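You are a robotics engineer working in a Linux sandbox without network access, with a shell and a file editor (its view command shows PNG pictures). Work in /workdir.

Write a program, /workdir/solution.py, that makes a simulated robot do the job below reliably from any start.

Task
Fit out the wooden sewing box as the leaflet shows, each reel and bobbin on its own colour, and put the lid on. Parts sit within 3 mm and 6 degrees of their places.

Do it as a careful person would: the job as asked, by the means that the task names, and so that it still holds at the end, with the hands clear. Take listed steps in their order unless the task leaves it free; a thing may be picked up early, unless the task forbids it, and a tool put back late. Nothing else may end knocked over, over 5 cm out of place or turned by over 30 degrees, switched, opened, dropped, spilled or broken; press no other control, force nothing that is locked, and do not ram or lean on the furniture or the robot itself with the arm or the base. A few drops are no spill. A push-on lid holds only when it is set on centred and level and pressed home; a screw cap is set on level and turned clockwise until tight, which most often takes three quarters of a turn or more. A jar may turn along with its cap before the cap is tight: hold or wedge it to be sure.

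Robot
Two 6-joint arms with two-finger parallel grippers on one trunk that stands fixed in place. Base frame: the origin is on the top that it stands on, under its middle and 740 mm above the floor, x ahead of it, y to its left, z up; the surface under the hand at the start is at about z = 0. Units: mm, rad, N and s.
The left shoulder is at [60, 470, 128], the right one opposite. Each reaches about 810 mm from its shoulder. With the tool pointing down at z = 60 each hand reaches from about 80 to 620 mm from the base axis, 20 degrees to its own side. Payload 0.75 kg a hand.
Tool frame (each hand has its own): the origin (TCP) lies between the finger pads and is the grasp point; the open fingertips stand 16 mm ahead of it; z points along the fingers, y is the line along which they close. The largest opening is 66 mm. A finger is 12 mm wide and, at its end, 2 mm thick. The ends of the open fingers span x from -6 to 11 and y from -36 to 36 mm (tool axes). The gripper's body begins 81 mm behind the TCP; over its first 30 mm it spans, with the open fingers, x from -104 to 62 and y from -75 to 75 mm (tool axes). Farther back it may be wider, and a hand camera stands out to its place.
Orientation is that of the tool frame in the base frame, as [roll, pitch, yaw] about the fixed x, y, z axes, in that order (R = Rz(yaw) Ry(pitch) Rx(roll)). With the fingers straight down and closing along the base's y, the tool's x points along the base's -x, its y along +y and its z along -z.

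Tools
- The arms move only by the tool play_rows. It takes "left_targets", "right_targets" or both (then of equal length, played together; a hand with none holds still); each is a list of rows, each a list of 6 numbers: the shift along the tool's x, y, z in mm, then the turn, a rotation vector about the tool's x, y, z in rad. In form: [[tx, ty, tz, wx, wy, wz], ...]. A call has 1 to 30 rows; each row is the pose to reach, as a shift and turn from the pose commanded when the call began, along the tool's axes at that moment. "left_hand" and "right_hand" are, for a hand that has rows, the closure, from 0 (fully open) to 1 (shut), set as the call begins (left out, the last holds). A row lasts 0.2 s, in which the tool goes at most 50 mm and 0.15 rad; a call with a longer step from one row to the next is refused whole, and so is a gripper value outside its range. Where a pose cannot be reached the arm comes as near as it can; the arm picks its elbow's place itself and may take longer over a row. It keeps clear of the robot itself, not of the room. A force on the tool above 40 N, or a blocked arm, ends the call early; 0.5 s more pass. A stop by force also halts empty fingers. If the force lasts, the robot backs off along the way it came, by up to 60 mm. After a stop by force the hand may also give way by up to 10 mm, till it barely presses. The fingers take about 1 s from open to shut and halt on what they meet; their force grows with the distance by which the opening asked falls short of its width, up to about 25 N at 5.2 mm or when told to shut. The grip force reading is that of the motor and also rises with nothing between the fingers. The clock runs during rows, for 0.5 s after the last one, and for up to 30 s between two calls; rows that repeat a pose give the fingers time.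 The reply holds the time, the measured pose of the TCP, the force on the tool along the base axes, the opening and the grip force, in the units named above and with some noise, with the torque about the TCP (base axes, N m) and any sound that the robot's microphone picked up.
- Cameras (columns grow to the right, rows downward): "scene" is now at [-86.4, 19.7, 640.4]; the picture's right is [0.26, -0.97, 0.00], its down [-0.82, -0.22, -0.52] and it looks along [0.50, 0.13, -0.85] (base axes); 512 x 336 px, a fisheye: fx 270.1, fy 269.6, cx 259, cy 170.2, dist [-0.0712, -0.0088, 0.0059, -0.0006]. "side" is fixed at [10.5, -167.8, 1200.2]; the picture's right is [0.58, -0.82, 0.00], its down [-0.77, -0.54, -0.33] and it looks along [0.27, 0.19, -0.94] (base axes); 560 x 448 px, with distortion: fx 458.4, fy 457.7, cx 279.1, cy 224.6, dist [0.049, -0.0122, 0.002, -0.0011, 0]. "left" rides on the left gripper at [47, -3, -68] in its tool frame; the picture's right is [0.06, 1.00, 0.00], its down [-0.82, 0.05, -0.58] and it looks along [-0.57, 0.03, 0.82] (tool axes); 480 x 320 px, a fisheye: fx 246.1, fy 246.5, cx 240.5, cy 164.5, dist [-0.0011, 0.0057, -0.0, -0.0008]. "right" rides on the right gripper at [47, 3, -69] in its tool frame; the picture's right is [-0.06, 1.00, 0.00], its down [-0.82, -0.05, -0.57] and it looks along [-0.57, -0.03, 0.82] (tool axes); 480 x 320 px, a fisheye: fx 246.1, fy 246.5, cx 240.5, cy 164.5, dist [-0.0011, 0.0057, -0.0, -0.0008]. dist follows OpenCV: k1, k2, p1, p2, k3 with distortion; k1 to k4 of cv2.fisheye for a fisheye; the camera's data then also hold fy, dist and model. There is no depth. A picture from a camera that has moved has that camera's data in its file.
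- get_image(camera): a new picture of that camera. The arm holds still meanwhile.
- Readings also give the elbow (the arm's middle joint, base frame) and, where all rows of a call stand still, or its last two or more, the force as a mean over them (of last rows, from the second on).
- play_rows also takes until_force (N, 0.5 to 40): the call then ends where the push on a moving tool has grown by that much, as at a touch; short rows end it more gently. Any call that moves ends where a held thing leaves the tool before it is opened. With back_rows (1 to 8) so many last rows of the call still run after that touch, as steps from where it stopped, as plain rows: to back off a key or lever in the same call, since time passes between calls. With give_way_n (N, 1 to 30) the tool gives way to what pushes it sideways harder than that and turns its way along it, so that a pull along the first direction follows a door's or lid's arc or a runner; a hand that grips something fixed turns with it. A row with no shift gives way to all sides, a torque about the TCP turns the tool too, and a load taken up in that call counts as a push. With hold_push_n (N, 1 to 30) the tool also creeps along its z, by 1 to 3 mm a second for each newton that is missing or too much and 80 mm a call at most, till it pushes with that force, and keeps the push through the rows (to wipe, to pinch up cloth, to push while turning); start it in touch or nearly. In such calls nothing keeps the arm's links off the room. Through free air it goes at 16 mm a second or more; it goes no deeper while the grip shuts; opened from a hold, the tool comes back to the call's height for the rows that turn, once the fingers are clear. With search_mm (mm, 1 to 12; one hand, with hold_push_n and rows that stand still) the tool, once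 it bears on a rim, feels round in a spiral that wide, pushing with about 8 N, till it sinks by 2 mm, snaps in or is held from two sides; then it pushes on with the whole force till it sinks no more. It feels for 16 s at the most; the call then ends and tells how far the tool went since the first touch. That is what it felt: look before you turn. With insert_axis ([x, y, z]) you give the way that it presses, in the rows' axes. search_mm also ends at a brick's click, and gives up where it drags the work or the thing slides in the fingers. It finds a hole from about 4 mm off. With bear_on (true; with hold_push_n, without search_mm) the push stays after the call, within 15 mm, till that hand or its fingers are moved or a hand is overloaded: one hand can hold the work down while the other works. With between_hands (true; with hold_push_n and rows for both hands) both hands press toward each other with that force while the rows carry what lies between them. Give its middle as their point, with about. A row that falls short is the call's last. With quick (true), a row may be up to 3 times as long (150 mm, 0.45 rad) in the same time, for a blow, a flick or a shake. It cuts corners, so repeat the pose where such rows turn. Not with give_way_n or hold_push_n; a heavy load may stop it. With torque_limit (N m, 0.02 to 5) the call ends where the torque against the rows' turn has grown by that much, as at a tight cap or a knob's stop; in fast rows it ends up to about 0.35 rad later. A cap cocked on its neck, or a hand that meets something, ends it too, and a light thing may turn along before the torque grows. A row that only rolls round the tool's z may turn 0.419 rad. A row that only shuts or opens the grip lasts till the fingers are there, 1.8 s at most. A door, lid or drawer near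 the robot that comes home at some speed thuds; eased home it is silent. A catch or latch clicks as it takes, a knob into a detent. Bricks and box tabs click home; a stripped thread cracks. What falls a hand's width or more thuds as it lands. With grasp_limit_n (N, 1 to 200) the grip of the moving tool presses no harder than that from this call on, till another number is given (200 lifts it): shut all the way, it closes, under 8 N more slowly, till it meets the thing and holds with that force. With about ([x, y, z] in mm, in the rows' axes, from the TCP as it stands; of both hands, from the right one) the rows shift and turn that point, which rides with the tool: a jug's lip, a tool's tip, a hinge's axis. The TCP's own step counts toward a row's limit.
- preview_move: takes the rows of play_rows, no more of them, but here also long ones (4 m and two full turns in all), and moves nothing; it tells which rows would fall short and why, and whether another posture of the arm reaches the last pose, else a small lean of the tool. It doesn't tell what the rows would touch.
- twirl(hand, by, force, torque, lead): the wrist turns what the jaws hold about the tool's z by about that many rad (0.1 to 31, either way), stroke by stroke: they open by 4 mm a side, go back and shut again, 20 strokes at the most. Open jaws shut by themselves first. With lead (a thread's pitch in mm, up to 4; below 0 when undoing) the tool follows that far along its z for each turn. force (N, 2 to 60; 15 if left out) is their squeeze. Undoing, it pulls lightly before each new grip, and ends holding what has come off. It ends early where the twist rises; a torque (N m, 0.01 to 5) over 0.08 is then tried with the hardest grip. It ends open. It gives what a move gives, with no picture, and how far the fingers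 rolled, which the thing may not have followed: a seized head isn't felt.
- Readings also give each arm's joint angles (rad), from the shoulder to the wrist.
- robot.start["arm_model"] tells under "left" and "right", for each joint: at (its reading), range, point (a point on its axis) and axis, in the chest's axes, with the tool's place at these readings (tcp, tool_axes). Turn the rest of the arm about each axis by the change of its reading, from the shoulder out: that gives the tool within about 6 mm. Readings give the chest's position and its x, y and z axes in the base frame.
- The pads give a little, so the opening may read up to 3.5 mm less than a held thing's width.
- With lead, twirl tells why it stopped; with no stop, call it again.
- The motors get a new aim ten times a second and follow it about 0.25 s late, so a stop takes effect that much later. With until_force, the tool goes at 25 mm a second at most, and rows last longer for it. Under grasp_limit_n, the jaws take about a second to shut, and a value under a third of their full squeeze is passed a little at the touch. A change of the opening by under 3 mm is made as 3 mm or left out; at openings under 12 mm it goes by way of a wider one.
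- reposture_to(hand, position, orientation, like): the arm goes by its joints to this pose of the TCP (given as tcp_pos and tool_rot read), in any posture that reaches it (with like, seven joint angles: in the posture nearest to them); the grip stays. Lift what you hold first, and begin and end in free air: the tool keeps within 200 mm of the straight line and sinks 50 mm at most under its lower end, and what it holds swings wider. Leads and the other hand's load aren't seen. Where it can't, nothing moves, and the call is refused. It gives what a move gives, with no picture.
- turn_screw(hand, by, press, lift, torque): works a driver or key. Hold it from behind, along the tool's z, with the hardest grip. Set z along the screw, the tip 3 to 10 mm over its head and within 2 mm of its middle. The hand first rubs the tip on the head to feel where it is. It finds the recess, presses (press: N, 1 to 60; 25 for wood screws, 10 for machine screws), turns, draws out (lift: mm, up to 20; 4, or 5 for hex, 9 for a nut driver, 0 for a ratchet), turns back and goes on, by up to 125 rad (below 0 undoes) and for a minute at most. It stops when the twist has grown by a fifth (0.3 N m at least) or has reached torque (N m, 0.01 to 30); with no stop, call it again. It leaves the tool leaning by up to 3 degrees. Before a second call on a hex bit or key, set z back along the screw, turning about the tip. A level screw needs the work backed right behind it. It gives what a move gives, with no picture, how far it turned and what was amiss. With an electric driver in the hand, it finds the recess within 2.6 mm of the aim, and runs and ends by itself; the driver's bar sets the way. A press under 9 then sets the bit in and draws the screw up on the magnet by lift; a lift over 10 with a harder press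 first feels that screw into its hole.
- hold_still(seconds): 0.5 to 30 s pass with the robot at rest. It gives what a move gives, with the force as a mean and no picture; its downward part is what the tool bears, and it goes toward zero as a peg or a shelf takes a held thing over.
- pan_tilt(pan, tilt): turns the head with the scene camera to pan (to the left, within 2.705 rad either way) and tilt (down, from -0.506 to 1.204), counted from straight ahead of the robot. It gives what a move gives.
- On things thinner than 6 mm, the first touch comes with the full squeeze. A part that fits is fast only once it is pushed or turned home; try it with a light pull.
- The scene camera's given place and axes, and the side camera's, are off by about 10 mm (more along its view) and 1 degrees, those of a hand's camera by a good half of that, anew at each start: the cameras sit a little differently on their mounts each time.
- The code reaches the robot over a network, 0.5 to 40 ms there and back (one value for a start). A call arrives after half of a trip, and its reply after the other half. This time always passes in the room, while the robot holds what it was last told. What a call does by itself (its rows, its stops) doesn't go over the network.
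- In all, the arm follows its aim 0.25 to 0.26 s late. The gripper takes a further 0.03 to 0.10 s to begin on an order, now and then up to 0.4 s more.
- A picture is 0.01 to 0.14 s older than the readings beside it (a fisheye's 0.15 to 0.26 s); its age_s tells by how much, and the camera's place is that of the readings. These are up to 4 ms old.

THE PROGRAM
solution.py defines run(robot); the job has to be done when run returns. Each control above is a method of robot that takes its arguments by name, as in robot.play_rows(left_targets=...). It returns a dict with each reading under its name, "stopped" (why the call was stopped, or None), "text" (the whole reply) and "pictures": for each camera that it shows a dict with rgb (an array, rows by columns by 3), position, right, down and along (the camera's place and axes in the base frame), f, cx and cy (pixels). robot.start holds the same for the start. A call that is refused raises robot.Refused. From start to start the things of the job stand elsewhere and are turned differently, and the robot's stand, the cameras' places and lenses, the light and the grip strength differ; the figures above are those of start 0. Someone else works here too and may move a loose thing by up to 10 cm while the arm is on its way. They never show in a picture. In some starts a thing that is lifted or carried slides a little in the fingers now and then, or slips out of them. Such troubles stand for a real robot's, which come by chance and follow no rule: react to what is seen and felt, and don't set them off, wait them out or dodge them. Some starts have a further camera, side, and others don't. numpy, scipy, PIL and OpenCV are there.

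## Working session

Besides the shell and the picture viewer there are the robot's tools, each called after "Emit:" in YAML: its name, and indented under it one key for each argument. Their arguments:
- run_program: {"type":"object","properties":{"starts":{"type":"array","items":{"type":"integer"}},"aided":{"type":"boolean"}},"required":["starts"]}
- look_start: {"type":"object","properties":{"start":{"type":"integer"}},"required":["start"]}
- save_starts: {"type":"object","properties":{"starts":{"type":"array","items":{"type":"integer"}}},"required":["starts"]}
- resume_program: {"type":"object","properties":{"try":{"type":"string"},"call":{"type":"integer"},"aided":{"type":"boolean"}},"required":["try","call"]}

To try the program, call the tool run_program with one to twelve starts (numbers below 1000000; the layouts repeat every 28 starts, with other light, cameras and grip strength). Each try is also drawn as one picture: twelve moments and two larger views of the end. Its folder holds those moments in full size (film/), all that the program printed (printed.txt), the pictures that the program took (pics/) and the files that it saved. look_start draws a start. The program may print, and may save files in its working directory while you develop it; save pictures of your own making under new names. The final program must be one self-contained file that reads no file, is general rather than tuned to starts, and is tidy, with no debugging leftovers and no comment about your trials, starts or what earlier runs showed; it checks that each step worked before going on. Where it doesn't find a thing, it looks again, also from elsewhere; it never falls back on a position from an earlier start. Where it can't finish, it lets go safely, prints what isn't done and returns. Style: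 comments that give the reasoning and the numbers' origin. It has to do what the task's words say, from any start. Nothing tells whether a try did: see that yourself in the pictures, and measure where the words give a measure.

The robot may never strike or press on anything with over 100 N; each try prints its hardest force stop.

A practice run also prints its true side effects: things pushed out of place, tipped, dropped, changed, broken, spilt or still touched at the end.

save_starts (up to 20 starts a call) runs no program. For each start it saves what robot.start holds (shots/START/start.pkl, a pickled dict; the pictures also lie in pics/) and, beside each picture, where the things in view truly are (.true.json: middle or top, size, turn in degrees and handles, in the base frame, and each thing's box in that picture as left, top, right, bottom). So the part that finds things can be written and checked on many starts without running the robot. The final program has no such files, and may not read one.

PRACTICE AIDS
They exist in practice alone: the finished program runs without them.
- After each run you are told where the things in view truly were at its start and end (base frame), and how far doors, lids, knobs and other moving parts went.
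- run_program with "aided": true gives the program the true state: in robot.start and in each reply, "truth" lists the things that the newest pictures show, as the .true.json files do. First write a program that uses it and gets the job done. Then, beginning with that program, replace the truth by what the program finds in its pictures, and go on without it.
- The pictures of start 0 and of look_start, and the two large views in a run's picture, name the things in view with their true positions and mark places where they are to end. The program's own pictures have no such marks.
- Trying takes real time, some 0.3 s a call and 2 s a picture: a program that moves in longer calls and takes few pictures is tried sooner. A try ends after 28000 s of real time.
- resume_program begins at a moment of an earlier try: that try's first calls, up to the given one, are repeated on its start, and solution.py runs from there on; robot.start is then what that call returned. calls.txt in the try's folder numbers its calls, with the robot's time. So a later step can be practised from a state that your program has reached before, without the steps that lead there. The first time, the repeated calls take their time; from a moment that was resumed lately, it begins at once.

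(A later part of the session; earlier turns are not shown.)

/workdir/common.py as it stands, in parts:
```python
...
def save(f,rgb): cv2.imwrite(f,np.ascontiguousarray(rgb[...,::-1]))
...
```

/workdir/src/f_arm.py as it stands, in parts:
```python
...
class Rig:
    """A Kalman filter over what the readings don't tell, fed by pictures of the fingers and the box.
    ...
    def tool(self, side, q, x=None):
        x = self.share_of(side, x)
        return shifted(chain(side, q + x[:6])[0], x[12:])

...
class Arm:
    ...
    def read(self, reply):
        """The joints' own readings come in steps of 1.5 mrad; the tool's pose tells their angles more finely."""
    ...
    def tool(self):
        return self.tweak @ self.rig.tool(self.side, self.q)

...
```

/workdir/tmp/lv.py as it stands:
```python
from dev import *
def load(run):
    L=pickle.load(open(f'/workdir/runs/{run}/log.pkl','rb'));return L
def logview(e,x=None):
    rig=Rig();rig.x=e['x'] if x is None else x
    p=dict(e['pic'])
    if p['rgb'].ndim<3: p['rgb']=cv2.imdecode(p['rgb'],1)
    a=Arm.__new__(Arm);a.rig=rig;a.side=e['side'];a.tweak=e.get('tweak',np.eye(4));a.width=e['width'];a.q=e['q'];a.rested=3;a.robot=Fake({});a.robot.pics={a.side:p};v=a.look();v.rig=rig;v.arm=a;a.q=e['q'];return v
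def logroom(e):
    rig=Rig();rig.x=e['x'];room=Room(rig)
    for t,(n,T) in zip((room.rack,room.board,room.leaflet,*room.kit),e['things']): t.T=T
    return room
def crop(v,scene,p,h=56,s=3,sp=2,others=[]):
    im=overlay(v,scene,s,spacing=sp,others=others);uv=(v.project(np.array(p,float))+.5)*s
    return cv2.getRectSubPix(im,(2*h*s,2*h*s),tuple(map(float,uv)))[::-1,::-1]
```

Emit:
run_program:
  starts: [96,98,99,111,4,100,107,112,113,114,115,116]
  aided: true

```text
start 96: the program ran to its end; ended at 1889 s after 1479 calls; force stops 0; side effects: none; picture: runs/036_start96/film.png
truly, at the start (base frame, mm): wooden sewing box middle [378.0, 55.0, 34.0], turned -80.0 degrees; long divider middle [252.0, -209.0, 30.0], turned 2.0 degrees; short divider middle [251.0, -177.0, 30.0], turned 2.0 degrees; short divider middle [250.0, -145.0, 30.0], turned 2.0 degrees; red cotton reel middle [136.0, 296.0, 22.0], turned -18.0 degrees; red plastic bobbin middle [354.0, 265.0, 21.0], turned -90.0 degrees; blue cotton reel middle [477.0, 286.0, 22.0], turned -166.0 degrees; blue plastic bobbin middle [354.0, 445.0, 21.0], turned -90.0 degrees; green cotton reel middle [312.0, 388.0, 30.0], turned -17.0 degrees; green plastic bobbin middle [354.0, 385.0, 21.0], turned -90.0 degrees; yellow cotton reel middle [568.0, 481.0, 22.0], turned 117.0 degrees; yellow plastic bobbin middle [354.0, 325.0, 21.0], turned -90.0 degrees; pincushion middle [518.0, 360.0, 18.0], turned 150.0 degrees; round tape measure middle [135.0, 171.0, 11.0], turned 57.0 degrees; silver thimble middle [229.0, 25.0, 11.0], turned 106.0 degrees; needle case middle [203.0, 486.0, 25.0], turned -54.0 degrees
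truly, at the end (base frame, mm): wooden sewing box middle [378.0, 55.0, 34.0], turned -80.0 degrees; long divider middle [378.0, 55.0, 32.0], turned -80.0 degrees; short divider middle [386.0, 12.0, 32.0], turned -170.0 degrees; short divider middle [370.0, 98.0, 32.0], turned 10.0 degrees; red cotton reel middle [403.0, 169.0, 32.0], turned 84.0 degrees; red plastic bobbin middle [437.0, 85.0, 44.0], turned 157.0 degrees; blue cotton reel middle [440.0, -44.0, 32.0], turned 167.0 degrees; blue plastic bobbin middle [406.0, 41.0, 44.0], turned 27.0 degrees; green cotton reel middle [432.0, -5.0, 32.0], turned -87.0 degrees; green plastic bobbin middle [399.0, 78.0, 44.0], turned -145.0 degrees; yellow cotton reel middle [409.0, 129.0, 32.0], turned 38.0 degrees; yellow plastic bobbin middle [443.0, 48.0, 44.0], turned -74.0 degrees; pincushion middle [321.0, 133.0, 28.0], turned 103.0 degrees; round tape measure middle [349.0, -40.0, 21.0], turned 88.0 degrees; silver thimble middle [331.0, 66.0, 41.0], turned 11.0 degrees; needle case middle [338.0, 28.0, 35.0], turned 14.0 degrees
the yellow bobbin is not to be found
The box is fitted out and its lid is on.
cpu 181 pictures 344

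start 98: the program ran to its end; ended at 1212 s after 1168 calls; force stops 0; side effects: none; picture: runs/036_start98/film.png
truly, at the start (base frame, mm): wooden sewing box middle [262.0, 41.0, 34.0], turned -82.0 degrees; long divider middle [364.0, -207.0, 30.0], turned 0.0 degrees; short divider middle [364.0, -175.0, 30.0], turned 0.0 degrees; short divider middle [364.0, -143.0, 30.0], turned 0.0 degrees; red cotton reel middle [557.0, 317.0, 22.0], turned 7.0 degrees; red plastic bobbin middle [336.0, 285.0, 21.0], turned -90.0 degrees; blue cotton reel middle [462.0, 363.0, 14.0], turned 89.0 degrees; blue plastic bobbin middle [334.0, 465.0, 21.0], turned -90.0 degrees; green cotton reel middle [346.0, 556.0, 22.0], turned -73.0 degrees; green plastic bobbin middle [335.0, 405.0, 21.0], turned -90.0 degrees; yellow cotton reel middle [427.0, 162.0, 22.0], turned -140.0 degrees; yellow plastic bobbin middle [335.0, 345.0, 21.0], turned -90.0 degrees; pincushion middle [268.0, 520.0, 21.0], turned 76.0 degrees; round tape measure middle [216.0, 282.0, 18.0], turned -91.0 degrees; silver thimble middle [230.0, 394.0, 19.0], turned -14.0 degrees; needle case middle [177.0, 223.0, 25.0], turned -38.0 degrees
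truly, at the end (base frame, mm): wooden sewing box middle [262.0, 41.0, 34.0], turned -82.0 degrees; long divider middle [262.0, 41.0, 32.0], turned 98.0 degrees; short divider middle [269.0, -2.0, 32.0], turned -172.0 degrees; short divider middle [256.0, 85.0, 32.0], turned -172.0 degrees; red cotton reel middle [290.0, 154.0, 32.0], turned 28.0 degrees; red plastic bobbin middle [322.0, 69.0, 44.0], turned -58.0 degrees; blue cotton reel middle [321.0, -60.0, 32.0], turned 28.0 degrees; blue plastic bobbin middle [290.0, 26.0, 44.0], turned -148.0 degrees; green cotton reel middle [315.0, -19.0, 32.0], turned 177.0 degrees; green plastic bobbin middle [284.0, 63.0, 44.0], turned 118.0 degrees; yellow cotton reel middle [296.0, 115.0, 32.0], turned -178.0 degrees; yellow plastic bobbin middle [327.0, 32.0, 44.0], turned -63.0 degrees; pincushion middle [205.0, 124.0, 28.0], turned -159.0 degrees; round tape measure middle [231.0, -52.0, 21.0], turned -47.0 degrees; silver thimble middle [216.0, 55.0, 41.0], turned -82.0 degrees; needle case middle [222.0, 15.0, 35.0], turned -57.0 degrees
there is no room for the hand as it holds the lid
there is no room for the hand as it holds the lid
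there is no room for the hand as it holds the lid
there is no room for the hand as it holds the lid
the arm was held back
Not done: lid
cpu 109 pictures 209

start 99: the program ran to its end; ended at 385 s after 333 calls; force stops 0; side effects: none; picture: runs/036_start99/film.png
truly, at the start (base frame, mm): wooden sewing box middle [339.0, 39.0, 34.0], turned -88.0 degrees; long divider middle [277.0, -205.0, 30.0], turned 2.0 degrees; short divider middle [276.0, -173.0, 30.0], turned 2.0 degrees; short divider middle [275.0, -142.0, 30.0], turned 2.0 degrees; red cotton reel middle [462.0, 285.0, 14.0], turned -92.0 degrees; red plastic bobbin middle [343.0, 250.0, 21.0], turned -88.0 degrees; blue cotton reel middle [191.0, 343.0, 14.0], turned 91.0 degrees; blue plastic bobbin middle [337.0, 430.0, 21.0], turned -88.0 degrees; green cotton reel middle [457.0, 510.0, 22.0], turned 155.0 degrees; green plastic bobbin middle [339.0, 370.0, 21.0], turned -88.0 degrees; yellow cotton reel middle [475.0, 66.0, 22.0], turned -73.0 degrees; yellow plastic bobbin middle [341.0, 310.0, 21.0], turned -88.0 degrees; pincushion middle [177.0, 554.0, 18.0], turned -102.0 degrees; round tape measure middle [229.0, 241.0, 19.0], turned 48.0 degrees; silver thimble middle [491.0, 210.0, 11.0], turned 178.0 degrees; needle case middle [505.0, 304.0, 25.0], turned -123.0 degrees
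truly, at the end (base frame, mm): wooden sewing box middle [339.0, 39.0, 34.0], turned -88.0 degrees; long divider middle [339.0, 39.0, 32.0], turned 92.0 degrees; short divider middle [124.0, -91.0, 2.0], turned -60.0 degrees; short divider middle [338.0, 82.0, 32.0], turned 2.0 degrees; red cotton reel middle [462.0, 285.0, 14.0], turned -92.0 degrees; red plastic bobbin middle [343.0, 250.0, 21.0], turned -88.0 degrees; blue cotton reel middle [191.0, 343.0, 14.0], turned 91.0 degrees; blue plastic bobbin middle [337.0, 430.0, 21.0], turned -88.0 degrees; green cotton reel middle [457.0, 510.0, 22.0], turned 155.0 degrees; green plastic bobbin middle [339.0, 370.0, 21.0], turned -88.0 degrees; yellow cotton reel middle [475.0, 66.0, 22.0], turned -73.0 degrees; yellow plastic bobbin middle [341.0, 310.0, 21.0], turned -88.0 degrees; pincushion middle [177.0, 554.0, 18.0], turned -102.0 degrees; round tape measure middle [229.0, 241.0, 19.0], turned 48.0 degrees; silver thimble middle [491.0, 210.0, 11.0], turned 178.0 degrees; needle case middle [505.0, 304.0, 25.0], turned -123.0 degrees
there is no room for the hand as it holds the short divider
there is no room for the hand as it holds the short divider
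there is no room for the hand as it holds the short divider
there is no room for the hand as it holds the short divider
the fingers missed the short divider
Not done: short divider, yellow reel, green reel, blue reel, red reel, yellow bobbin, green bobbin, blue bobbin, red bobbin, tape measure, needle case, thimble, pincushion, lid
cpu 45 pictures 73

start 111: the program ran to its end; ended at 1083 s after 1075 calls; force stops 0; side effects: none; picture: runs/036_start111/film.png
truly, at the start (base frame, mm): wooden sewing box middle [282.0, 6.0, 34.0], turned 87.0 degrees; long divider middle [357.0, -254.0, 30.0], turned 5.0 degrees; short divider middle [355.0, -222.0, 30.0], turned 5.0 degrees; short divider middle [352.0, -190.0, 30.0], turned 5.0 degrees; red cotton reel middle [469.0, 224.0, 22.0], turned -34.0 degrees; red plastic bobbin middle [354.0, 215.0, 21.0], turned -90.0 degrees; blue cotton reel middle [179.0, 187.0, 22.0], turned 171.0 degrees; blue plastic bobbin middle [354.0, 395.0, 21.0], turned -90.0 degrees; green cotton reel middle [437.0, 98.0, 22.0], turned -78.0 degrees; green plastic bobbin middle [354.0, 335.0, 21.0], turned -90.0 degrees; yellow cotton reel middle [493.0, 386.0, 22.0], turned -130.0 degrees; yellow plastic bobbin middle [354.0, 275.0, 21.0], turned -90.0 degrees; pincushion middle [169.0, 358.0, 18.0], turned -85.0 degrees; round tape measure middle [307.0, 499.0, 11.0], turned -31.0 degrees; silver thimble middle [401.0, 506.0, 11.0], turned -90.0 degrees; needle case middle [123.0, 294.0, 25.0], turned 2.0 degrees
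truly, at the end (base frame, mm): wooden sewing box middle [282.0, 6.0, 34.0], turned 87.0 degrees; long divider middle [283.0, 6.0, 32.0], turned 87.0 degrees; short divider middle [285.0, 50.0, 32.0], turned -3.0 degrees; short divider middle [280.0, -38.0, 32.0], turned -3.0 degrees; red cotton reel middle [234.0, -100.0, 32.0], turned -114.0 degrees; red plastic bobbin middle [218.0, -11.0, 44.0], turned -48.0 degrees; blue cotton reel middle [244.0, 115.0, 32.0], turned 144.0 degrees; blue plastic bobbin middle [258.0, 26.0, 44.0], turned -169.0 degrees; green cotton reel middle [241.0, 76.0, 32.0], turned -142.0 degrees; green plastic bobbin middle [256.0, -12.0, 44.0], turned 121.0 degrees; yellow cotton reel middle [235.0, -60.0, 32.0], turned 139.0 degrees; yellow plastic bobbin middle [220.0, 28.0, 44.0], turned -59.0 degrees; pincushion middle [321.0, -85.0, 28.0], turned -159.0 degrees; round tape measure middle [330.0, 92.0, 21.0], turned -15.0 degrees; silver thimble middle [325.0, -16.0, 41.0], turned -124.0 degrees; needle case middle [327.0, 23.0, 35.0], turned 137.0 degrees
The box is fitted out and its lid is on.
cpu 90 pictures 196

start 4: the program ran to its end; ended at 1044 s after 1055 calls; force stops 0; side effects: none; picture: runs/036_start4/film.png
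truly, at the start (base frame, mm): wooden sewing box middle [278.0, 44.0, 34.0], turned -95.0 degrees; long divider middle [274.0, -207.0, 30.0], turned -5.0 degrees; short divider middle [277.0, -175.0, 30.0], turned -5.0 degrees; short divider middle [279.0, -143.0, 30.0], turned -5.0 degrees; red cotton reel middle [115.0, 329.0, 22.0], turned -142.0 degrees; red plastic bobbin middle [304.0, 265.0, 21.0], turned -90.0 degrees; blue cotton reel middle [371.0, 232.0, 30.0], turned 73.0 degrees; blue plastic bobbin middle [304.0, 445.0, 21.0], turned -90.0 degrees; green cotton reel middle [195.0, 427.0, 30.0], turned 60.0 degrees; green plastic bobbin middle [304.0, 385.0, 21.0], turned -90.0 degrees; yellow cotton reel middle [291.0, 579.0, 22.0], turned 10.0 degrees; yellow plastic bobbin middle [304.0, 325.0, 21.0], turned -90.0 degrees; pincushion middle [500.0, 316.0, 18.0], turned 139.0 degrees; round tape measure middle [507.0, 483.0, 11.0], turned -140.0 degrees; silver thimble middle [483.0, 410.0, 11.0], turned -72.0 degrees; needle case middle [250.0, 296.0, 33.0], turned -147.0 degrees
truly, at the end (base frame, mm): wooden sewing box middle [278.0, 44.0, 34.0], turned -95.0 degrees; long divider middle [277.0, 44.0, 32.0], turned 85.0 degrees; short divider middle [273.0, 0.0, 32.0], turned 175.0 degrees; short divider middle [281.0, 88.0, 32.0], turned -5.0 degrees; red cotton reel middle [332.0, 148.0, 32.0], turned -14.0 degrees; red plastic bobbin middle [342.0, 57.0, 44.0], turned -48.0 degrees; blue cotton reel middle [312.0, -67.0, 32.0], turned 38.0 degrees; blue plastic bobbin middle [301.0, 23.0, 44.0], turned 175.0 degrees; green cotton reel middle [315.0, -27.0, 32.0], turned 175.0 degrees; green plastic bobbin middle [304.0, 61.0, 44.0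], turned -172.0 degrees; yellow cotton reel middle [328.0, 107.0, 32.0], turned -25.0 degrees; yellow plastic bobbin middle [339.0, 20.0, 44.0], turned -80.0 degrees; pincushion middle [241.0, 134.0, 28.0], turned 18.0 degrees; round tape measure middle [226.0, -39.0, 21.0], turned 74.0 degrees; silver thimble middle [236.0, 68.0, 41.0], turned -168.0 degrees; needle case middle [232.0, 28.0, 35.0], turned 134.0 degrees
there is no room for the hand as it holds the short divider
The box is fitted out and its lid is on.
cpu 85 pictures 200

start 100: the program ran to its end; ended at 1109 s after 1170 calls; force stops 0; side effects: none; picture: runs/036_start100/film.png
truly, at the start (base frame, mm): wooden sewing box middle [305.0, 16.0, 34.0], turned 0.0 degrees; long divider middle [312.0, -205.0, 30.0], turned 21.0 degrees; short divider middle [300.0, -175.0, 30.0], turned 21.0 degrees; short divider middle [289.0, -146.0, 30.0], turned 21.0 degrees; red cotton reel middle [493.0, 210.0, 22.0], turned 78.0 degrees; red plastic bobbin middle [354.0, 215.0, 21.0], turned -90.0 degrees; blue cotton reel middle [570.0, 365.0, 22.0], turned 91.0 degrees; blue plastic bobbin middle [354.0, 395.0, 21.0], turned -90.0 degrees; green cotton reel middle [342.0, 511.0, 22.0], turned 170.0 degrees; green plastic bobbin middle [354.0, 335.0, 21.0], turned -90.0 degrees; yellow cotton reel middle [198.0, 182.0, 22.0], turned 19.0 degrees; yellow plastic bobbin middle [354.0, 275.0, 21.0], turned -90.0 degrees; pincushion middle [260.0, 426.0, 26.0], turned 127.0 degrees; round tape measure middle [381.0, 160.0, 15.0], turned 164.0 degrees; silver thimble middle [433.0, 263.0, 19.0], turned -53.0 degrees; needle case middle [414.0, 455.0, 9.0], turned -1.0 degrees
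truly, at the end (base frame, mm): wooden sewing box middle [305.0, 16.0, 34.0], turned 0.0 degrees; long divider middle [305.0, 16.0, 32.0], turned 0.0 degrees; short divider middle [349.0, 16.0, 32.0], turned 90.0 degrees; short divider middle [261.0, 15.0, 32.0], turned 90.0 degrees; red cotton reel middle [198.0, 60.0, 32.0], turned -71.0 degrees; red plastic bobbin middle [286.0, 79.0, 44.0], turned -146.0 degrees; blue cotton reel middle [413.0, 60.0, 32.0], turned 101.0 degrees; blue plastic bobbin middle [324.0, 41.0, 44.0], turned -124.0 degrees; green cotton reel middle [373.0, 60.0, 32.0], turned -131.0 degrees; green plastic bobbin middle [286.0, 41.0, 44.0], turned -89.0 degrees; yellow cotton reel middle [237.0, 59.0, 32.0], turned 79.0 degrees; yellow plastic bobbin middle [324.0, 79.0, 44.0], turned -167.0 degrees; pincushion middle [217.0, -29.0, 28.0], turned 28.0 degrees; round tape measure middle [394.0, -28.0, 21.0], turned -146.0 degrees; silver thimble middle [286.0, -27.0, 41.0], turned -22.0 degrees; needle case middle [325.0, -28.0, 35.0], turned -176.0 degrees
The box is fitted out and its lid is on.
cpu 93 pictures 216

start 107: the program ran to its end; ended at 1350 s after 1261 calls; force stops 0; side effects: none; picture: runs/036_start107/film.png
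truly, at the start (base frame, mm): wooden sewing box middle [217.0, 45.0, 34.0], turned -91.0 degrees; long divider middle [330.0, -217.0, 30.0], turned 17.0 degrees; short divider middle [320.0, -186.0, 30.0], turned 17.0 degrees; short divider middle [311.0, -156.0, 30.0], turned 17.0 degrees; red cotton reel middle [436.0, 169.0, 22.0], turned -74.0 degrees; red plastic bobbin middle [354.0, 265.0, 21.0], turned -90.0 degrees; blue cotton reel middle [292.0, 208.0, 14.0], turned 180.0 degrees; blue plastic bobbin middle [354.0, 445.0, 21.0], turned -90.0 degrees; green cotton reel middle [406.0, 355.0, 30.0], turned -1.0 degrees; green plastic bobbin middle [354.0, 385.0, 21.0], turned -90.0 degrees; yellow cotton reel middle [313.0, 397.0, 30.0], turned -175.0 degrees; yellow plastic bobbin middle [354.0, 325.0, 21.0], turned -90.0 degrees; pincushion middle [117.0, 296.0, 18.0], turned -158.0 degrees; round tape measure middle [343.0, 550.0, 11.0], turned -178.0 degrees; silver thimble middle [214.0, 439.0, 11.0], turned -144.0 degrees; needle case middle [343.0, 166.0, 25.0], turned 89.0 degrees
truly, at the end (base frame, mm): wooden sewing box middle [217.0, 46.0, 34.0], turned -91.0 degrees; long divider middle [217.0, 46.0, 32.0], turned 89.0 degrees; short divider middle [216.0, 1.0, 32.0], turned 179.0 degrees; short divider middle [218.0, 89.0, 32.0], turned -1.0 degrees; red cotton reel middle [264.0, 152.0, 32.0], turned -127.0 degrees; red plastic bobbin middle [280.0, 63.0, 44.0], turned -62.0 degrees; blue cotton reel middle [258.0, -63.0, 32.0], turned -31.0 degrees; blue plastic bobbin middle [242.0, 26.0, 44.0], turned -80.0 degrees; green cotton reel middle [260.0, -23.0, 32.0], turned -34.0 degrees; green plastic bobbin middle [243.0, 64.0, 44.0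], turned -171.0 degrees; yellow cotton reel middle [263.0, 112.0, 32.0], turned 100.0 degrees; yellow plastic bobbin middle [280.0, 25.0, 44.0], turned -88.0 degrees; pincushion middle [175.0, 133.0, 28.0], turned -175.0 degrees; round tape measure middle [170.0, -42.0, 21.0], turned 17.0 degrees; silver thimble middle [172.0, 66.0, 41.0], turned 99.0 degrees; needle case middle [173.0, 26.0, 35.0], turned 127.0 degrees
the blue reel has been moved
The box is fitted out and its lid is on.
cpu 136 pictures 243

start 112: the program ran to its end; ended at 1121 s after 1112 calls; force stops 0; side effects: none; picture: runs/036_start112/film.png
truly, at the start (base frame, mm): wooden sewing box middle [238.0, 85.0, 34.0], turned -5.0 degrees; long divider middle [296.0, -140.0, 30.0], turned -13.0 degrees; short divider middle [303.0, -109.0, 30.0], turned -13.0 degrees; short divider middle [310.0, -78.0, 30.0], turned -13.0 degrees; red cotton reel middle [151.0, 360.0, 22.0], turned -7.0 degrees; red plastic bobbin middle [354.0, 265.0, 21.0], turned -90.0 degrees; blue cotton reel middle [444.0, 389.0, 30.0], turned 32.0 degrees; blue plastic bobbin middle [354.0, 445.0, 21.0], turned -90.0 degrees; green cotton reel middle [229.0, 552.0, 22.0], turned -65.0 degrees; green plastic bobbin middle [354.0, 385.0, 21.0], turned -90.0 degrees; yellow cotton reel middle [560.0, 431.0, 22.0], turned 176.0 degrees; yellow plastic bobbin middle [354.0, 325.0, 21.0], turned -90.0 degrees; pincushion middle [282.0, 443.0, 26.0], turned -90.0 degrees; round tape measure middle [471.0, -34.0, 11.0], turned 32.0 degrees; silver thimble middle [292.0, 556.0, 11.0], turned -156.0 degrees; needle case middle [440.0, 257.0, 33.0], turned 51.0 degrees
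truly, at the end (base frame, mm): wooden sewing box middle [238.0, 85.0, 34.0], turned -5.0 degrees; long divider middle [238.0, 85.0, 32.0], turned 175.0 degrees; short divider middle [282.0, 81.0, 32.0], turned 85.0 degrees; short divider middle [195.0, 89.0, 32.0], turned -95.0 degrees; red cotton reel middle [135.0, 139.0, 32.0], turned 75.0 degrees; red plastic bobbin middle [225.0, 149.0, 44.0], turned -125.0 degrees; blue cotton reel middle [350.0, 119.0, 32.0], turned 43.0 degrees; blue plastic bobbin middle [259.0, 108.0, 44.0], turned -85.0 degrees; green cotton reel middle [310.0, 123.0, 32.0], turned -15.0 degrees; green plastic bobbin middle [221.0, 112.0, 44.0], turned -137.0 degrees; yellow cotton reel middle [175.0, 135.0, 32.0], turned -11.0 degrees; yellow plastic bobbin middle [263.0, 146.0, 44.0], turned -140.0 degrees; pincushion middle [145.0, 49.0, 28.0], turned 145.0 degrees; round tape measure middle [323.0, 33.0, 21.0], turned 103.0 degrees; silver thimble middle [215.0, 42.0, 41.0], turned -117.0 degrees; needle case middle [255.0, 39.0, 35.0], turned 75.0 degrees
the tape measure has been moved
The box is fitted out and its lid is on.
cpu 88 pictures 197

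start 113: the program ran to its end; ended at 1526 s after 1687 calls; force stops 0; side effects: none; picture: runs/036_start113/film.png
truly, at the start (base frame, mm): wooden sewing box middle [326.0, 56.0, 34.0], turned -92.0 degrees; long divider middle [348.0, -200.0, 30.0], turned -16.0 degrees; short divider middle [357.0, -169.0, 30.0], turned -16.0 degrees; short divider middle [365.0, -139.0, 30.0], turned -16.0 degrees; red cotton reel middle [514.0, 368.0, 22.0], turned 116.0 degrees; red plastic bobbin middle [354.0, 265.0, 21.0], turned -90.0 degrees; blue cotton reel middle [476.0, 44.0, 22.0], turned -44.0 degrees; blue plastic bobbin middle [354.0, 445.0, 21.0], turned -90.0 degrees; green cotton reel middle [218.0, 501.0, 22.0], turned -79.0 degrees; green plastic bobbin middle [354.0, 385.0, 21.0], turned -90.0 degrees; yellow cotton reel middle [555.0, 301.0, 22.0], turned 9.0 degrees; yellow plastic bobbin middle [354.0, 325.0, 21.0], turned -90.0 degrees; pincushion middle [222.0, 400.0, 22.0], turned 59.0 degrees; round tape measure middle [108.0, 178.0, 11.0], turned 139.0 degrees; silver thimble middle [392.0, 332.0, 19.0], turned 41.0 degrees; needle case middle [192.0, 212.0, 25.0], turned -151.0 degrees
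truly, at the end (base frame, mm): wooden sewing box middle [332.0, 91.0, 34.0], turned -91.0 degrees; long divider middle [332.0, 91.0, 32.0], turned 89.0 degrees; short divider middle [331.0, 47.0, 32.0], turned -1.0 degrees; short divider middle [332.0, 135.0, 32.0], turned 179.0 degrees; red cotton reel middle [377.0, 198.0, 32.0], turned 35.0 degrees; red plastic bobbin middle [395.0, 109.0, 44.0], turned -8.0 degrees; blue cotton reel middle [375.0, -18.0, 32.0], turned -109.0 degrees; blue plastic bobbin middle [357.0, 71.0, 44.0], turned 174.0 degrees; green cotton reel middle [375.0, 22.0, 32.0], turned 69.0 degrees; green plastic bobbin middle [357.0, 110.0, 44.0], turned -178.0 degrees; yellow cotton reel middle [377.0, 158.0, 32.0], turned 37.0 degrees; yellow plastic bobbin middle [395.0, 71.0, 44.0], turned -92.0 degrees; pincushion middle [291.0, 179.0, 28.0], turned 49.0 degrees; round tape measure middle [286.0, 4.0, 21.0], turned 153.0 degrees; silver thimble middle [289.0, 111.0, 41.0], turned -51.0 degrees; needle case middle [288.0, 71.0, 35.0], turned 134.0 degrees
The box is fitted out and its lid is on.
cpu 122 pictures 294

start 114: the program ran to its end; ended at 1154 s after 1241 calls; force stops 0; side effects: none; picture: runs/036_start114/film.png
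truly, at the start (base frame, mm): wooden sewing box middle [269.0, 54.0, 34.0], turned -147.0 degrees; long divider middle [395.0, -231.0, 30.0], turned -4.0 degrees; short divider middle [397.0, -199.0, 30.0], turned -4.0 degrees; short divider middle [399.0, -167.0, 30.0], turned -4.0 degrees; red cotton reel middle [465.0, 266.0, 22.0], turned 176.0 degrees; red plastic bobbin middle [354.0, 265.0, 21.0], turned -90.0 degrees; blue cotton reel middle [145.0, 268.0, 22.0], turned 52.0 degrees; blue plastic bobbin middle [354.0, 445.0, 21.0], turned -90.0 degrees; green cotton reel middle [219.0, 284.0, 22.0], turned 38.0 degrees; green plastic bobbin middle [354.0, 385.0, 21.0], turned -90.0 degrees; yellow cotton reel middle [508.0, 371.0, 22.0], turned 18.0 degrees; yellow plastic bobbin middle [354.0, 325.0, 21.0], turned -90.0 degrees; pincushion middle [251.0, 488.0, 23.0], turned 34.0 degrees; round tape measure middle [401.0, 568.0, 11.0], turned -125.0 degrees; silver thimble middle [293.0, 573.0, 11.0], turned -83.0 degrees; needle case middle [515.0, 422.0, 25.0], turned 73.0 degrees
truly, at the end (base frame, mm): wooden sewing box middle [269.0, 54.0, 34.0], turned -147.0 degrees; long divider middle [269.0, 54.0, 32.0], turned 33.0 degrees; short divider middle [232.0, 30.0, 32.0], turned 123.0 degrees; short divider middle [305.0, 78.0, 32.0], turned 123.0 degrees; red cotton reel middle [384.0, 76.0, 32.0], turned 60.0 degrees; red plastic bobbin middle [320.0, 11.0, 44.0], turned -75.0 degrees; blue cotton reel middle [202.0, -42.0, 32.0], turned 52.0 degrees; blue plastic bobbin middle [266.0, 23.0, 44.0], turned -145.0 degrees; green cotton reel middle [235.0, -20.0, 32.0], turned -34.0 degrees; green plastic bobbin middle [298.0, 43.0, 44.0],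 turned -119.0 degrees; yellow cotton reel middle [350.0, 54.0, 32.0], turned 125.0 degrees; yellow plastic bobbin middle [287.0, -10.0, 44.0], turned -115.0 degrees; pincushion middle [318.0, 139.0, 28.0], turned -141.0 degrees; round tape measure middle [171.0, 44.0, 21.0], turned -75.0 degrees; silver thimble middle [262.0, 102.0, 41.0], turned 11.0 degrees; needle case middle [228.0, 80.0, 35.0], turned -72.0 degrees
the lid would not go in
The box is fitted out and its lid is on.
cpu 101 pictures 231

start 115: the program ran to its end; ended at 1297 s after 1232 calls; force stops 0; side effects: none; picture: runs/036_start115/film.png
truly, at the start (base frame, mm): wooden sewing box middle [286.0, -12.0, 34.0], turned -87.0 degrees; long divider middle [327.0, -264.0, 30.0], turned -8.0 degrees; short divider middle [332.0, -233.0, 30.0], turned -8.0 degrees; short divider middle [336.0, -201.0, 30.0], turned -8.0 degrees; red cotton reel middle [209.0, 469.0, 22.0], turned 5.0 degrees; red plastic bobbin middle [354.0, 215.0, 21.0], turned -90.0 degrees; blue cotton reel middle [109.0, 115.0, 22.0], turned -70.0 degrees; blue plastic bobbin middle [354.0, 395.0, 21.0], turned -90.0 degrees; green cotton reel middle [604.0, 291.0, 22.0], turned 30.0 degrees; green plastic bobbin middle [354.0, 335.0, 21.0], turned -90.0 degrees; yellow cotton reel middle [490.0, 356.0, 22.0], turned -84.0 degrees; yellow plastic bobbin middle [354.0, 275.0, 21.0], turned -90.0 degrees; pincushion middle [57.0, 198.0, 18.0], turned -68.0 degrees; round tape measure middle [272.0, 184.0, 19.0], turned 103.0 degrees; silver thimble middle [382.0, 153.0, 9.0], turned -29.0 degrees; needle case middle [181.0, 374.0, 25.0], turned -39.0 degrees
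truly, at the end (base frame, mm): wooden sewing box middle [286.0, -12.0, 34.0], turned -87.0 degrees; long divider middle [286.0, -12.0, 32.0], turned 93.0 degrees; short divider middle [288.0, -56.0, 32.0], turned 3.0 degrees; short divider middle [284.0, 32.0, 32.0], turned 3.0 degrees; red cotton reel middle [324.0, 98.0, 32.0], turned -52.0 degrees; red plastic bobbin middle [348.0, 10.0, 44.0], turned -26.0 degrees; blue cotton reel middle [336.0, -117.0, 32.0], turned 9.0 degrees; blue plastic bobbin middle [312.0, -30.0, 44.0], turned 11.0 degrees; green cotton reel middle [334.0, -77.0, 32.0], turned -38.0 degrees; green plastic bobbin middle [310.0, 8.0, 44.0], turned 5.0 degrees; yellow cotton reel middle [326.0, 59.0, 32.0], turned -159.0 degrees; yellow plastic bobbin middle [350.0, -28.0, 44.0], turned -83.0 degrees; pincushion middle [239.0, 74.0, 28.0], turned 73.0 degrees; round tape measure middle [246.0, -103.0, 21.0], turned 36.0 degrees; silver thimble middle [241.0, 5.0, 41.0], turned -166.0 degrees; needle case middle [243.0, -34.0, 35.0], turned 41.0 degrees
The box is fitted out and its lid is on.
cpu 115 pictures 224

start 116: the program ran to its end; ended at 1078 s after 1081 calls; force stops 0; side effects: none; picture: runs/036_start116/film.png
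truly, at the start (base frame, mm): wooden sewing box middle [278.0, 44.0, 34.0], turned -95.0 degrees; long divider middle [274.0, -207.0, 30.0], turned -5.0 degrees; short divider middle [277.0, -175.0, 30.0], turned -5.0 degrees; short divider middle [279.0, -143.0, 30.0], turned -5.0 degrees; red cotton reel middle [115.0, 329.0, 22.0], turned -142.0 degrees; red plastic bobbin middle [304.0, 265.0, 21.0], turned -90.0 degrees; blue cotton reel middle [371.0, 232.0, 30.0], turned 73.0 degrees; blue plastic bobbin middle [304.0, 445.0, 21.0], turned -90.0 degrees; green cotton reel middle [195.0, 427.0, 30.0], turned 60.0 degrees; green plastic bobbin middle [304.0, 385.0, 21.0], turned -90.0 degrees; yellow cotton reel middle [291.0, 579.0, 22.0], turned 10.0 degrees; yellow plastic bobbin middle [304.0, 325.0, 21.0], turned -90.0 degrees; pincushion middle [500.0, 316.0, 18.0], turned 139.0 degrees; round tape measure middle [507.0, 483.0, 11.0], turned -140.0 degrees; silver thimble middle [483.0, 410.0, 11.0], turned -72.0 degrees; needle case middle [250.0, 296.0, 33.0], turned -147.0 degrees
truly, at the end (base frame, mm): wooden sewing box middle [278.0, 44.0, 34.0], turned -95.0 degrees; long divider middle [277.0, 44.0, 32.0], turned 85.0 degrees; short divider middle [273.0, 0.0, 32.0], turned 175.0 degrees; short divider middle [281.0, 88.0, 32.0], turned -5.0 degrees; red cotton reel middle [331.0, 148.0, 32.0], turned -17.0 degrees; red plastic bobbin middle [342.0, 58.0, 44.0], turned -69.0 degrees; blue cotton reel middle [312.0, -68.0, 32.0], turned 39.0 degrees; blue plastic bobbin middle [301.0, 24.0, 44.0], turned -158.0 degrees; green cotton reel middle [316.0, -27.0, 32.0], turned 160.0 degrees; green plastic bobbin middle [304.0, 61.0, 44.0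], turned 172.0 degrees; yellow cotton reel middle [328.0, 108.0, 32.0], turned -33.0 degrees; yellow plastic bobbin middle [339.0, 20.0, 44.0], turned -82.0 degrees; pincushion middle [242.0, 135.0, 28.0], turned 19.0 degrees; round tape measure middle [225.0, -39.0, 21.0], turned 78.0 degrees; silver thimble middle [235.0, 67.0, 41.0], turned 147.0 degrees; needle case middle [232.0, 28.0, 35.0], turned 133.0 degrees
The box is fitted out and its lid is on.
cpu 84 pictures 195
```

```bash
cd /workdir; awk '/== lid/{p=1} p' runs/036_start98/notes.txt | cut -c1-170; echo; awk '/== short/{p=1} p' runs/036_start99/notes.txt | cut -c1-170; echo; grep -B12 -A6 "no room" runs/036_start4/notes.txt | cut -c1-170
```

```text
201 == lid right seat 3.31 [ 304.9 -375.7    0. ] 0.00
202 refit lid 332 0.98 [-1.  -1.1  0.6]
203 refit lid 348 0.87 [-0.5  0.6 -0.1]
203 grasp [-0.3 -0.2 -0.5] 27.10
204 load 292 0.09 0.88 [ -6.1   0.5   3.1  -1.7 -15.3  -1.7] w 27.10
204 spin inf [inf]
204 TROUBLE Trouble('there is no room for the hand as it holds the lid')
205 load 277 0.83 0.83 [-0.7  0.1  0.2 -0.1 -1.6 -0.2] w 27.10
205 spin inf [inf]
205 TROUBLE Trouble('there is no room for the hand as it holds the lid')
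206 load 275 0.84 0.84 [-0.8  0.1  0.2 -0.1 -1.9 -0.2] w 27.10
206 spin inf [inf]
206 TROUBLE Trouble('there is no room for the hand as it holds the lid')
207 load 275 0.84 0.84 [-0.8  0.1  0.2 -0.1 -1.9 -0.2] w 27.10
207 spin inf [inf]
207 TROUBLE Trouble('there is no room for the hand as it holds the lid')
208 load 277 0.84 0.84 [-0.8  0.1  0.2 -0.1 -1.9 -0.2] w 27.10
208 spin 0.04 [0.]
209 load 275 0.84 0.84 [-0.6  0.1  0.3 -0.1 -1.8 -0.2] w 27.10
209 TROUBLE Trouble('the arm was held back')

 42 == short divider right hand 5.32 [ 274.2 -140.2    8. ] 0.00
 43 large rack 40 0.83 0.60 178 0.84 [1.2 0.1]
 43 large rack 40 0.83 0.45 177 0.24 [1.8 2.6]
 43 refit short divider 50 0.94 [ 1.6 -0.1  0.7]
 44 refit short divider 82 0.61 [ 0.1 -0.6  1.8]
 44 grasp [-0.2  0.6 -1.2] 3.00
 45 load 80 0.38 0.38 [-0.2 -0.2  0.2  0.7 -0.  -0.1] w 3.00
 45 stands [(205, (0.77)), (206, (0.77))]
 46 load 72 0.67 0.67 [ 0.   0.2  0.  -0.5 -0.   0.3] w 3.00
 47 refit short divider 45 0.78 [-0.1 -0.5  0.4]
 48 refit short divider 84 0.39 [ 0.  -1.  -0.1]
 48 grasp [-0.4  0.4  4.3] 3.00
 49 load 55 0.42 0.42 [-0.3 -0.  -0.4  0.2 -0.4  0.2] w 3.00
 49 spin 0.34 [0.3]
 50 load 56 0.45 0.85 [-0.5  0.3 -0.7 -0.8  1.1 -0.4] w 3.00
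 51 helper 0.82
 53 load 195 0.67 0.67 [-2.4 -0.3  2.4  1.  -1.3  0.5] w 3.00
 53 arrive [(1251, (0.83)), (966, (0.81))]
 55 load 200 0.62 0.62 [ 0.2  0.  -0.4 -0.1  0.5 -0.1] w 3.00
 55 off [ 1.5 -0.6 63.6] [ 0.  -0.6 -0.1] [ 0.7 -1.1  3.5]
 55 over 64.54
 57 load 209 0.65 0.65 [ 0.1 -0.1  0.1  0.1  0.1  0. ] w 3.00
 57 off [ 0.5  0.6 47. ] [ 0.2 -0.2 -0.3] [-0.8  0.4  2.2]
 59 load 201 0.65 0.65 [-0.2 -0.  -0.4  0.1 -0.   0.1] w 3.00
 59 off [-0.8  0.4 37.8] [ 0.5  0.3 -0.1] [-2.6  2.5 -0.4]
 59 off [-0.8  0.4 37.8] [ 0.5  0.3 -0.1] [-2.6  2.5 -0.4]
 61 load 118 0.75 0.75 [-0.   0.1  0.5 -0.2 -0.1  0. ] w 3.00
 61 off [ 0.1 -0.6 -0.8] [-0.5 -0.   0. ] [ 0.  -1.3 11.9]
 61 attempts 1
 62 sits short divider 1 72 0.54 0.38 0.73 0.47 2.13
 62 preview refused 2.02
 62 preview refused 2.75
 62 preview refused 4.20
 62 preview refused 4.25
 62 == short divider right seat 8.80 [ 276.5 -172.1    8. ] 0.00
 63 refit short divider 39 1.00 [ 0.8 -1.3  0.2]
 64 refit short divider 90 0.50 [ 0.1  0.1 -0.9]
 64 grasp [ 0.4 -0.4  1.1] 3.00
 65 load 57 0.35 0.62 [-3.7 -1.4 -3.9 -0.1  6.7 -0.1] w 3.00
 65 stands [(103, (0.83)), (103, (0.83))]
 65 spin inf [inf]
 65 TROUBLE Trouble('there is no room for the hand as it holds the short divider')
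 66 load 32 0.50 0.50 [ 0.   1.6  0.   0.  -0.   0. ] w 3.00
 66 spin inf [inf]
 66 TROUBLE Trouble('there is no room for the hand as it holds the short divider')
 67 load 34 0.50 0.50 [ 0.   1.6  0.   0.  -0.   0.1] w 3.00
 67 spin inf [inf]
 67 TROUBLE Trouble('there is no room for the hand as it holds the short divider')
 68 load 34 0.50 0.50 [ 0.   1.7  0.   0.  -0.   0.1] w 3.00
 68 spin inf [inf]
 68 TROUBLE Trouble('there is no room for the hand as it holds the short divider')
 69 load 35 0.54 0.54 [ 0.   1.7 -0.  -0.   0.   0.1] w 3.00
 69 spin 0.18 [0.2]
 70 load 37 0.62 0.62 [ 0.   1.9  0.  -0.  -0.  -0. ] w 3.00
 71 == short divider right seat 8.61 [140. -80.   0.] 0.00
 72 refit short divider 44 0.45 [-1.3 -0.9  0. ]
 73 refit short divider 88 0.18 [-1.3 -0.8 -0.1]
 73 grasp [ 1.4  0.2 -0.2] 0.00
 73 TROUBLE Trouble('the fingers missed the short divider')

 43 large rack 40 0.69 0.46 168 0.52 [-1.7 -0.4]
 43 refit short divider 76 0.70 [0.2 0.  0.2]
 44 refit short divider 75 0.35 [-0.1  0.1 -0.1]
 44 grasp [ 0.2 -0.4 -1. ] 2.80
 45 load 33 0.76 0.76 [-0.1 -0.2  0.   0.4  0.   0.1] w 2.80
 45 stands [(139, (0.91)), (139, (0.91))]
 46 load 33 0.82 0.82 [-0.   0.2  0.  -0.2 -0.   0.1] w 2.80
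 47 refit short divider 41 0.93 [-0.3 -0.3 -0.1]
 48 refit short divider 66 0.74 [0.2 0.1 0.8]
 48 grasp [ 0.4 -0.2 -0.4] 2.80
 49 load 54 0.35 0.75 [ 0.9  0.4  0.8 -2.2 19.6  0.7] w 2.80
 49 spin inf [inf]
 49 TROUBLE Trouble('there is no room for the hand as it holds the short divider')
 50 load 50 0.30 0.77 [ -1.9  -0.3  -5.4   1.4 -14.8  -1.1] w 2.80
 50 spin 2.89 [2.9]
 51 load 58 0.43 0.67 [-0.   0.2 -1.  -0.2 -1.5  0.2] w 2.80
 52 helper 0.85
 54 load 185 0.67 0.67 [ 1.7  0.3  5.   0.5 -3.2  0.4] w 2.80
 54 arrive [(1214, (0.85)), (913, (0.85))]
```

```bash
cd /workdir; cat > tmp/t11.py <<'E'
exec(open('tmp/lv.py').read())
L=load('036_start98')['log']
for i in range(200,len(L)):
    e=L[i];rig=Rig();rig.x=e['x'];T=e['tweak']@rig.tool(e['side'],e['q']);print(i,e['side'],T[:3,3],T[:3,2],T[:3,1],'q',e['q'],e['held'],e['width'],e['force'],dict(e['things'])['lid'][:3,2:].T)
ims=[np.clip(logview(L[i]).rgb*1.2,0,255).astype(np.uint8)[::-1,::-1] for i in (201,202,203,204,207,208)]
save('tmp/o.png',np.vstack([np.hstack(ims[:3]),np.hstack(ims[3:])]))
E
./py tmp/t11.py; tail -30 runs/036_start98/calls.txt | cut -c1-200; ls runs/036_start98/film
```

```text
200 left [275.88  76.15 194.66] [ 0.03  0.05 -1.  ] [ 0.89 -0.45  0.  ] q [-1.09  0.33  1.23  0.06  1.6   0.94] None 65.9 [-3.5  6.1 -2.5] [[   0.      0.      1.  ]
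 [ 304.93 -375.71    0.  ]]
201 right [ 302.54 -376.36  115.8 ] [ 0.53 -0.06 -0.85] [0.13 0.99 0.01] q [ 0.65 -0.51  2.54 -0.54  0.75  1.09] None 43.0 [5.5 2.5 1.1] [[   0.      0.      1.  ]
 [ 304.93 -375.71    0.  ]]
202 right [ 302.05 -376.3    40.96] [ 0.52 -0.06 -0.85] [0.12 0.99 0.  ] q [ 0.65 -0.29  2.69 -0.88  0.47  1.5 ] None 43.0 [-0.2  1.5  3.7] [[   0.      0.      1.  ]
 [ 303.89 -376.78    0.58]]
203 right [ 298.72 -376.51  114.01] [ 0.52 -0.07 -0.85] [0.14 0.99 0.  ] q [ 0.67 -0.51  2.55 -0.54  0.76  1.1 ] lid 27.1 [ 2.2  0.4 -7.3] [[   0.01   -0.      1.  ]
 [ 300.77 -376.75   79.26]]
204 right [ 297.89 -377.19  152.19] [ 0.52 -0.07 -0.85] [0.14 0.99 0.  ] q [ 0.67 -0.58  2.45 -0.47  0.91  1.  ] lid 27.1 [ 2.8  0.8 -5.9] [[  -0.25    0.02    0.97]
 [ 306.55 -377.96  117.58]]
205 right [ 297.1  -377.22  156.39] [ 0.51 -0.07 -0.86] [0.14 0.99 0.  ] q [ 0.67 -0.59  2.44 -0.46  0.93  0.99] lid 27.1 [ 1.4  0.7 -6.6] [[  -0.28    0.03    0.96]
 [ 306.44 -378.06  122.  ]]
206 right [ 297.21 -377.01  156.89] [ 0.51 -0.07 -0.85] [0.14 0.99 0.  ] q [ 0.67 -0.59  2.44 -0.46  0.93  0.99] lid 27.1 [ 1.7  0.6 -5. ] [[  -0.28    0.02    0.96]
 [ 306.81 -377.67  122.94]]
207 right [ 297.5  -377.01  157.39] [ 0.51 -0.07 -0.85] [0.14 0.99 0.  ] q [ 0.67 -0.59  2.44 -0.46  0.93  0.99] lid 27.1 [ 1.1  1.1 -4.4] [[  -0.28    0.02    0.96]
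 [ 307.11 -377.66  123.43]]
208 right [ 340.16 -299.86  113.77] [ 0.2   0.16 -0.97] [-0.67  0.74 -0.02] q [ 0.52 -0.18  2.18  0.07  0.86 -0.29] lid 27.1 [-5.8 -3.1 -3.2] [[   0.      0.      1.  ]
 [ 339.69 -300.21   78.47]]
1139 1189.2 s play_rows
1140 1189.2 s get_image
1141 1190.0 s play_rows
1142 1190.7 s play_rows
1143 1191.4 s play_rows
1144 1192.3 s play_rows
1145 1192.4 s get_image
1146 1193.2 s play_rows
1147 1193.9 s play_rows
1148 1193.9 s get_image
1149 1194.7 s play_rows
1150 1195.4 s play_rows
1151 1195.4 s get_image
1152 1198.2 s play_rows
1153 1198.2 s get_image
1154 1198.3 s preview_move
1155 1199.5 s play_rows
1156 1201.0 s play_rows
1157 1201.7 s play_rows
1158 1202.5 s play_rows
1159 1203.2 s play_rows
1160 1203.9 s play_rows
1161 1204.6 s play_rows
1162 1206.4 s play_rows
1163 1207.2 s reposture_to
1164 1207.9 s reposture_to
1165 1208.6 s play_rows
1166 1209.3 s play_rows
1167 1210.3 s play_rows
1168 1212.2 s play_rows
00_0s.png
01_31s.png
02_79s.png
03_142s.png
04_209s.png
05_289s.png
06_403s.png
07_553s.png
08_726s.png
09_898s.png
10_1048s.png
11_1212s.png
```

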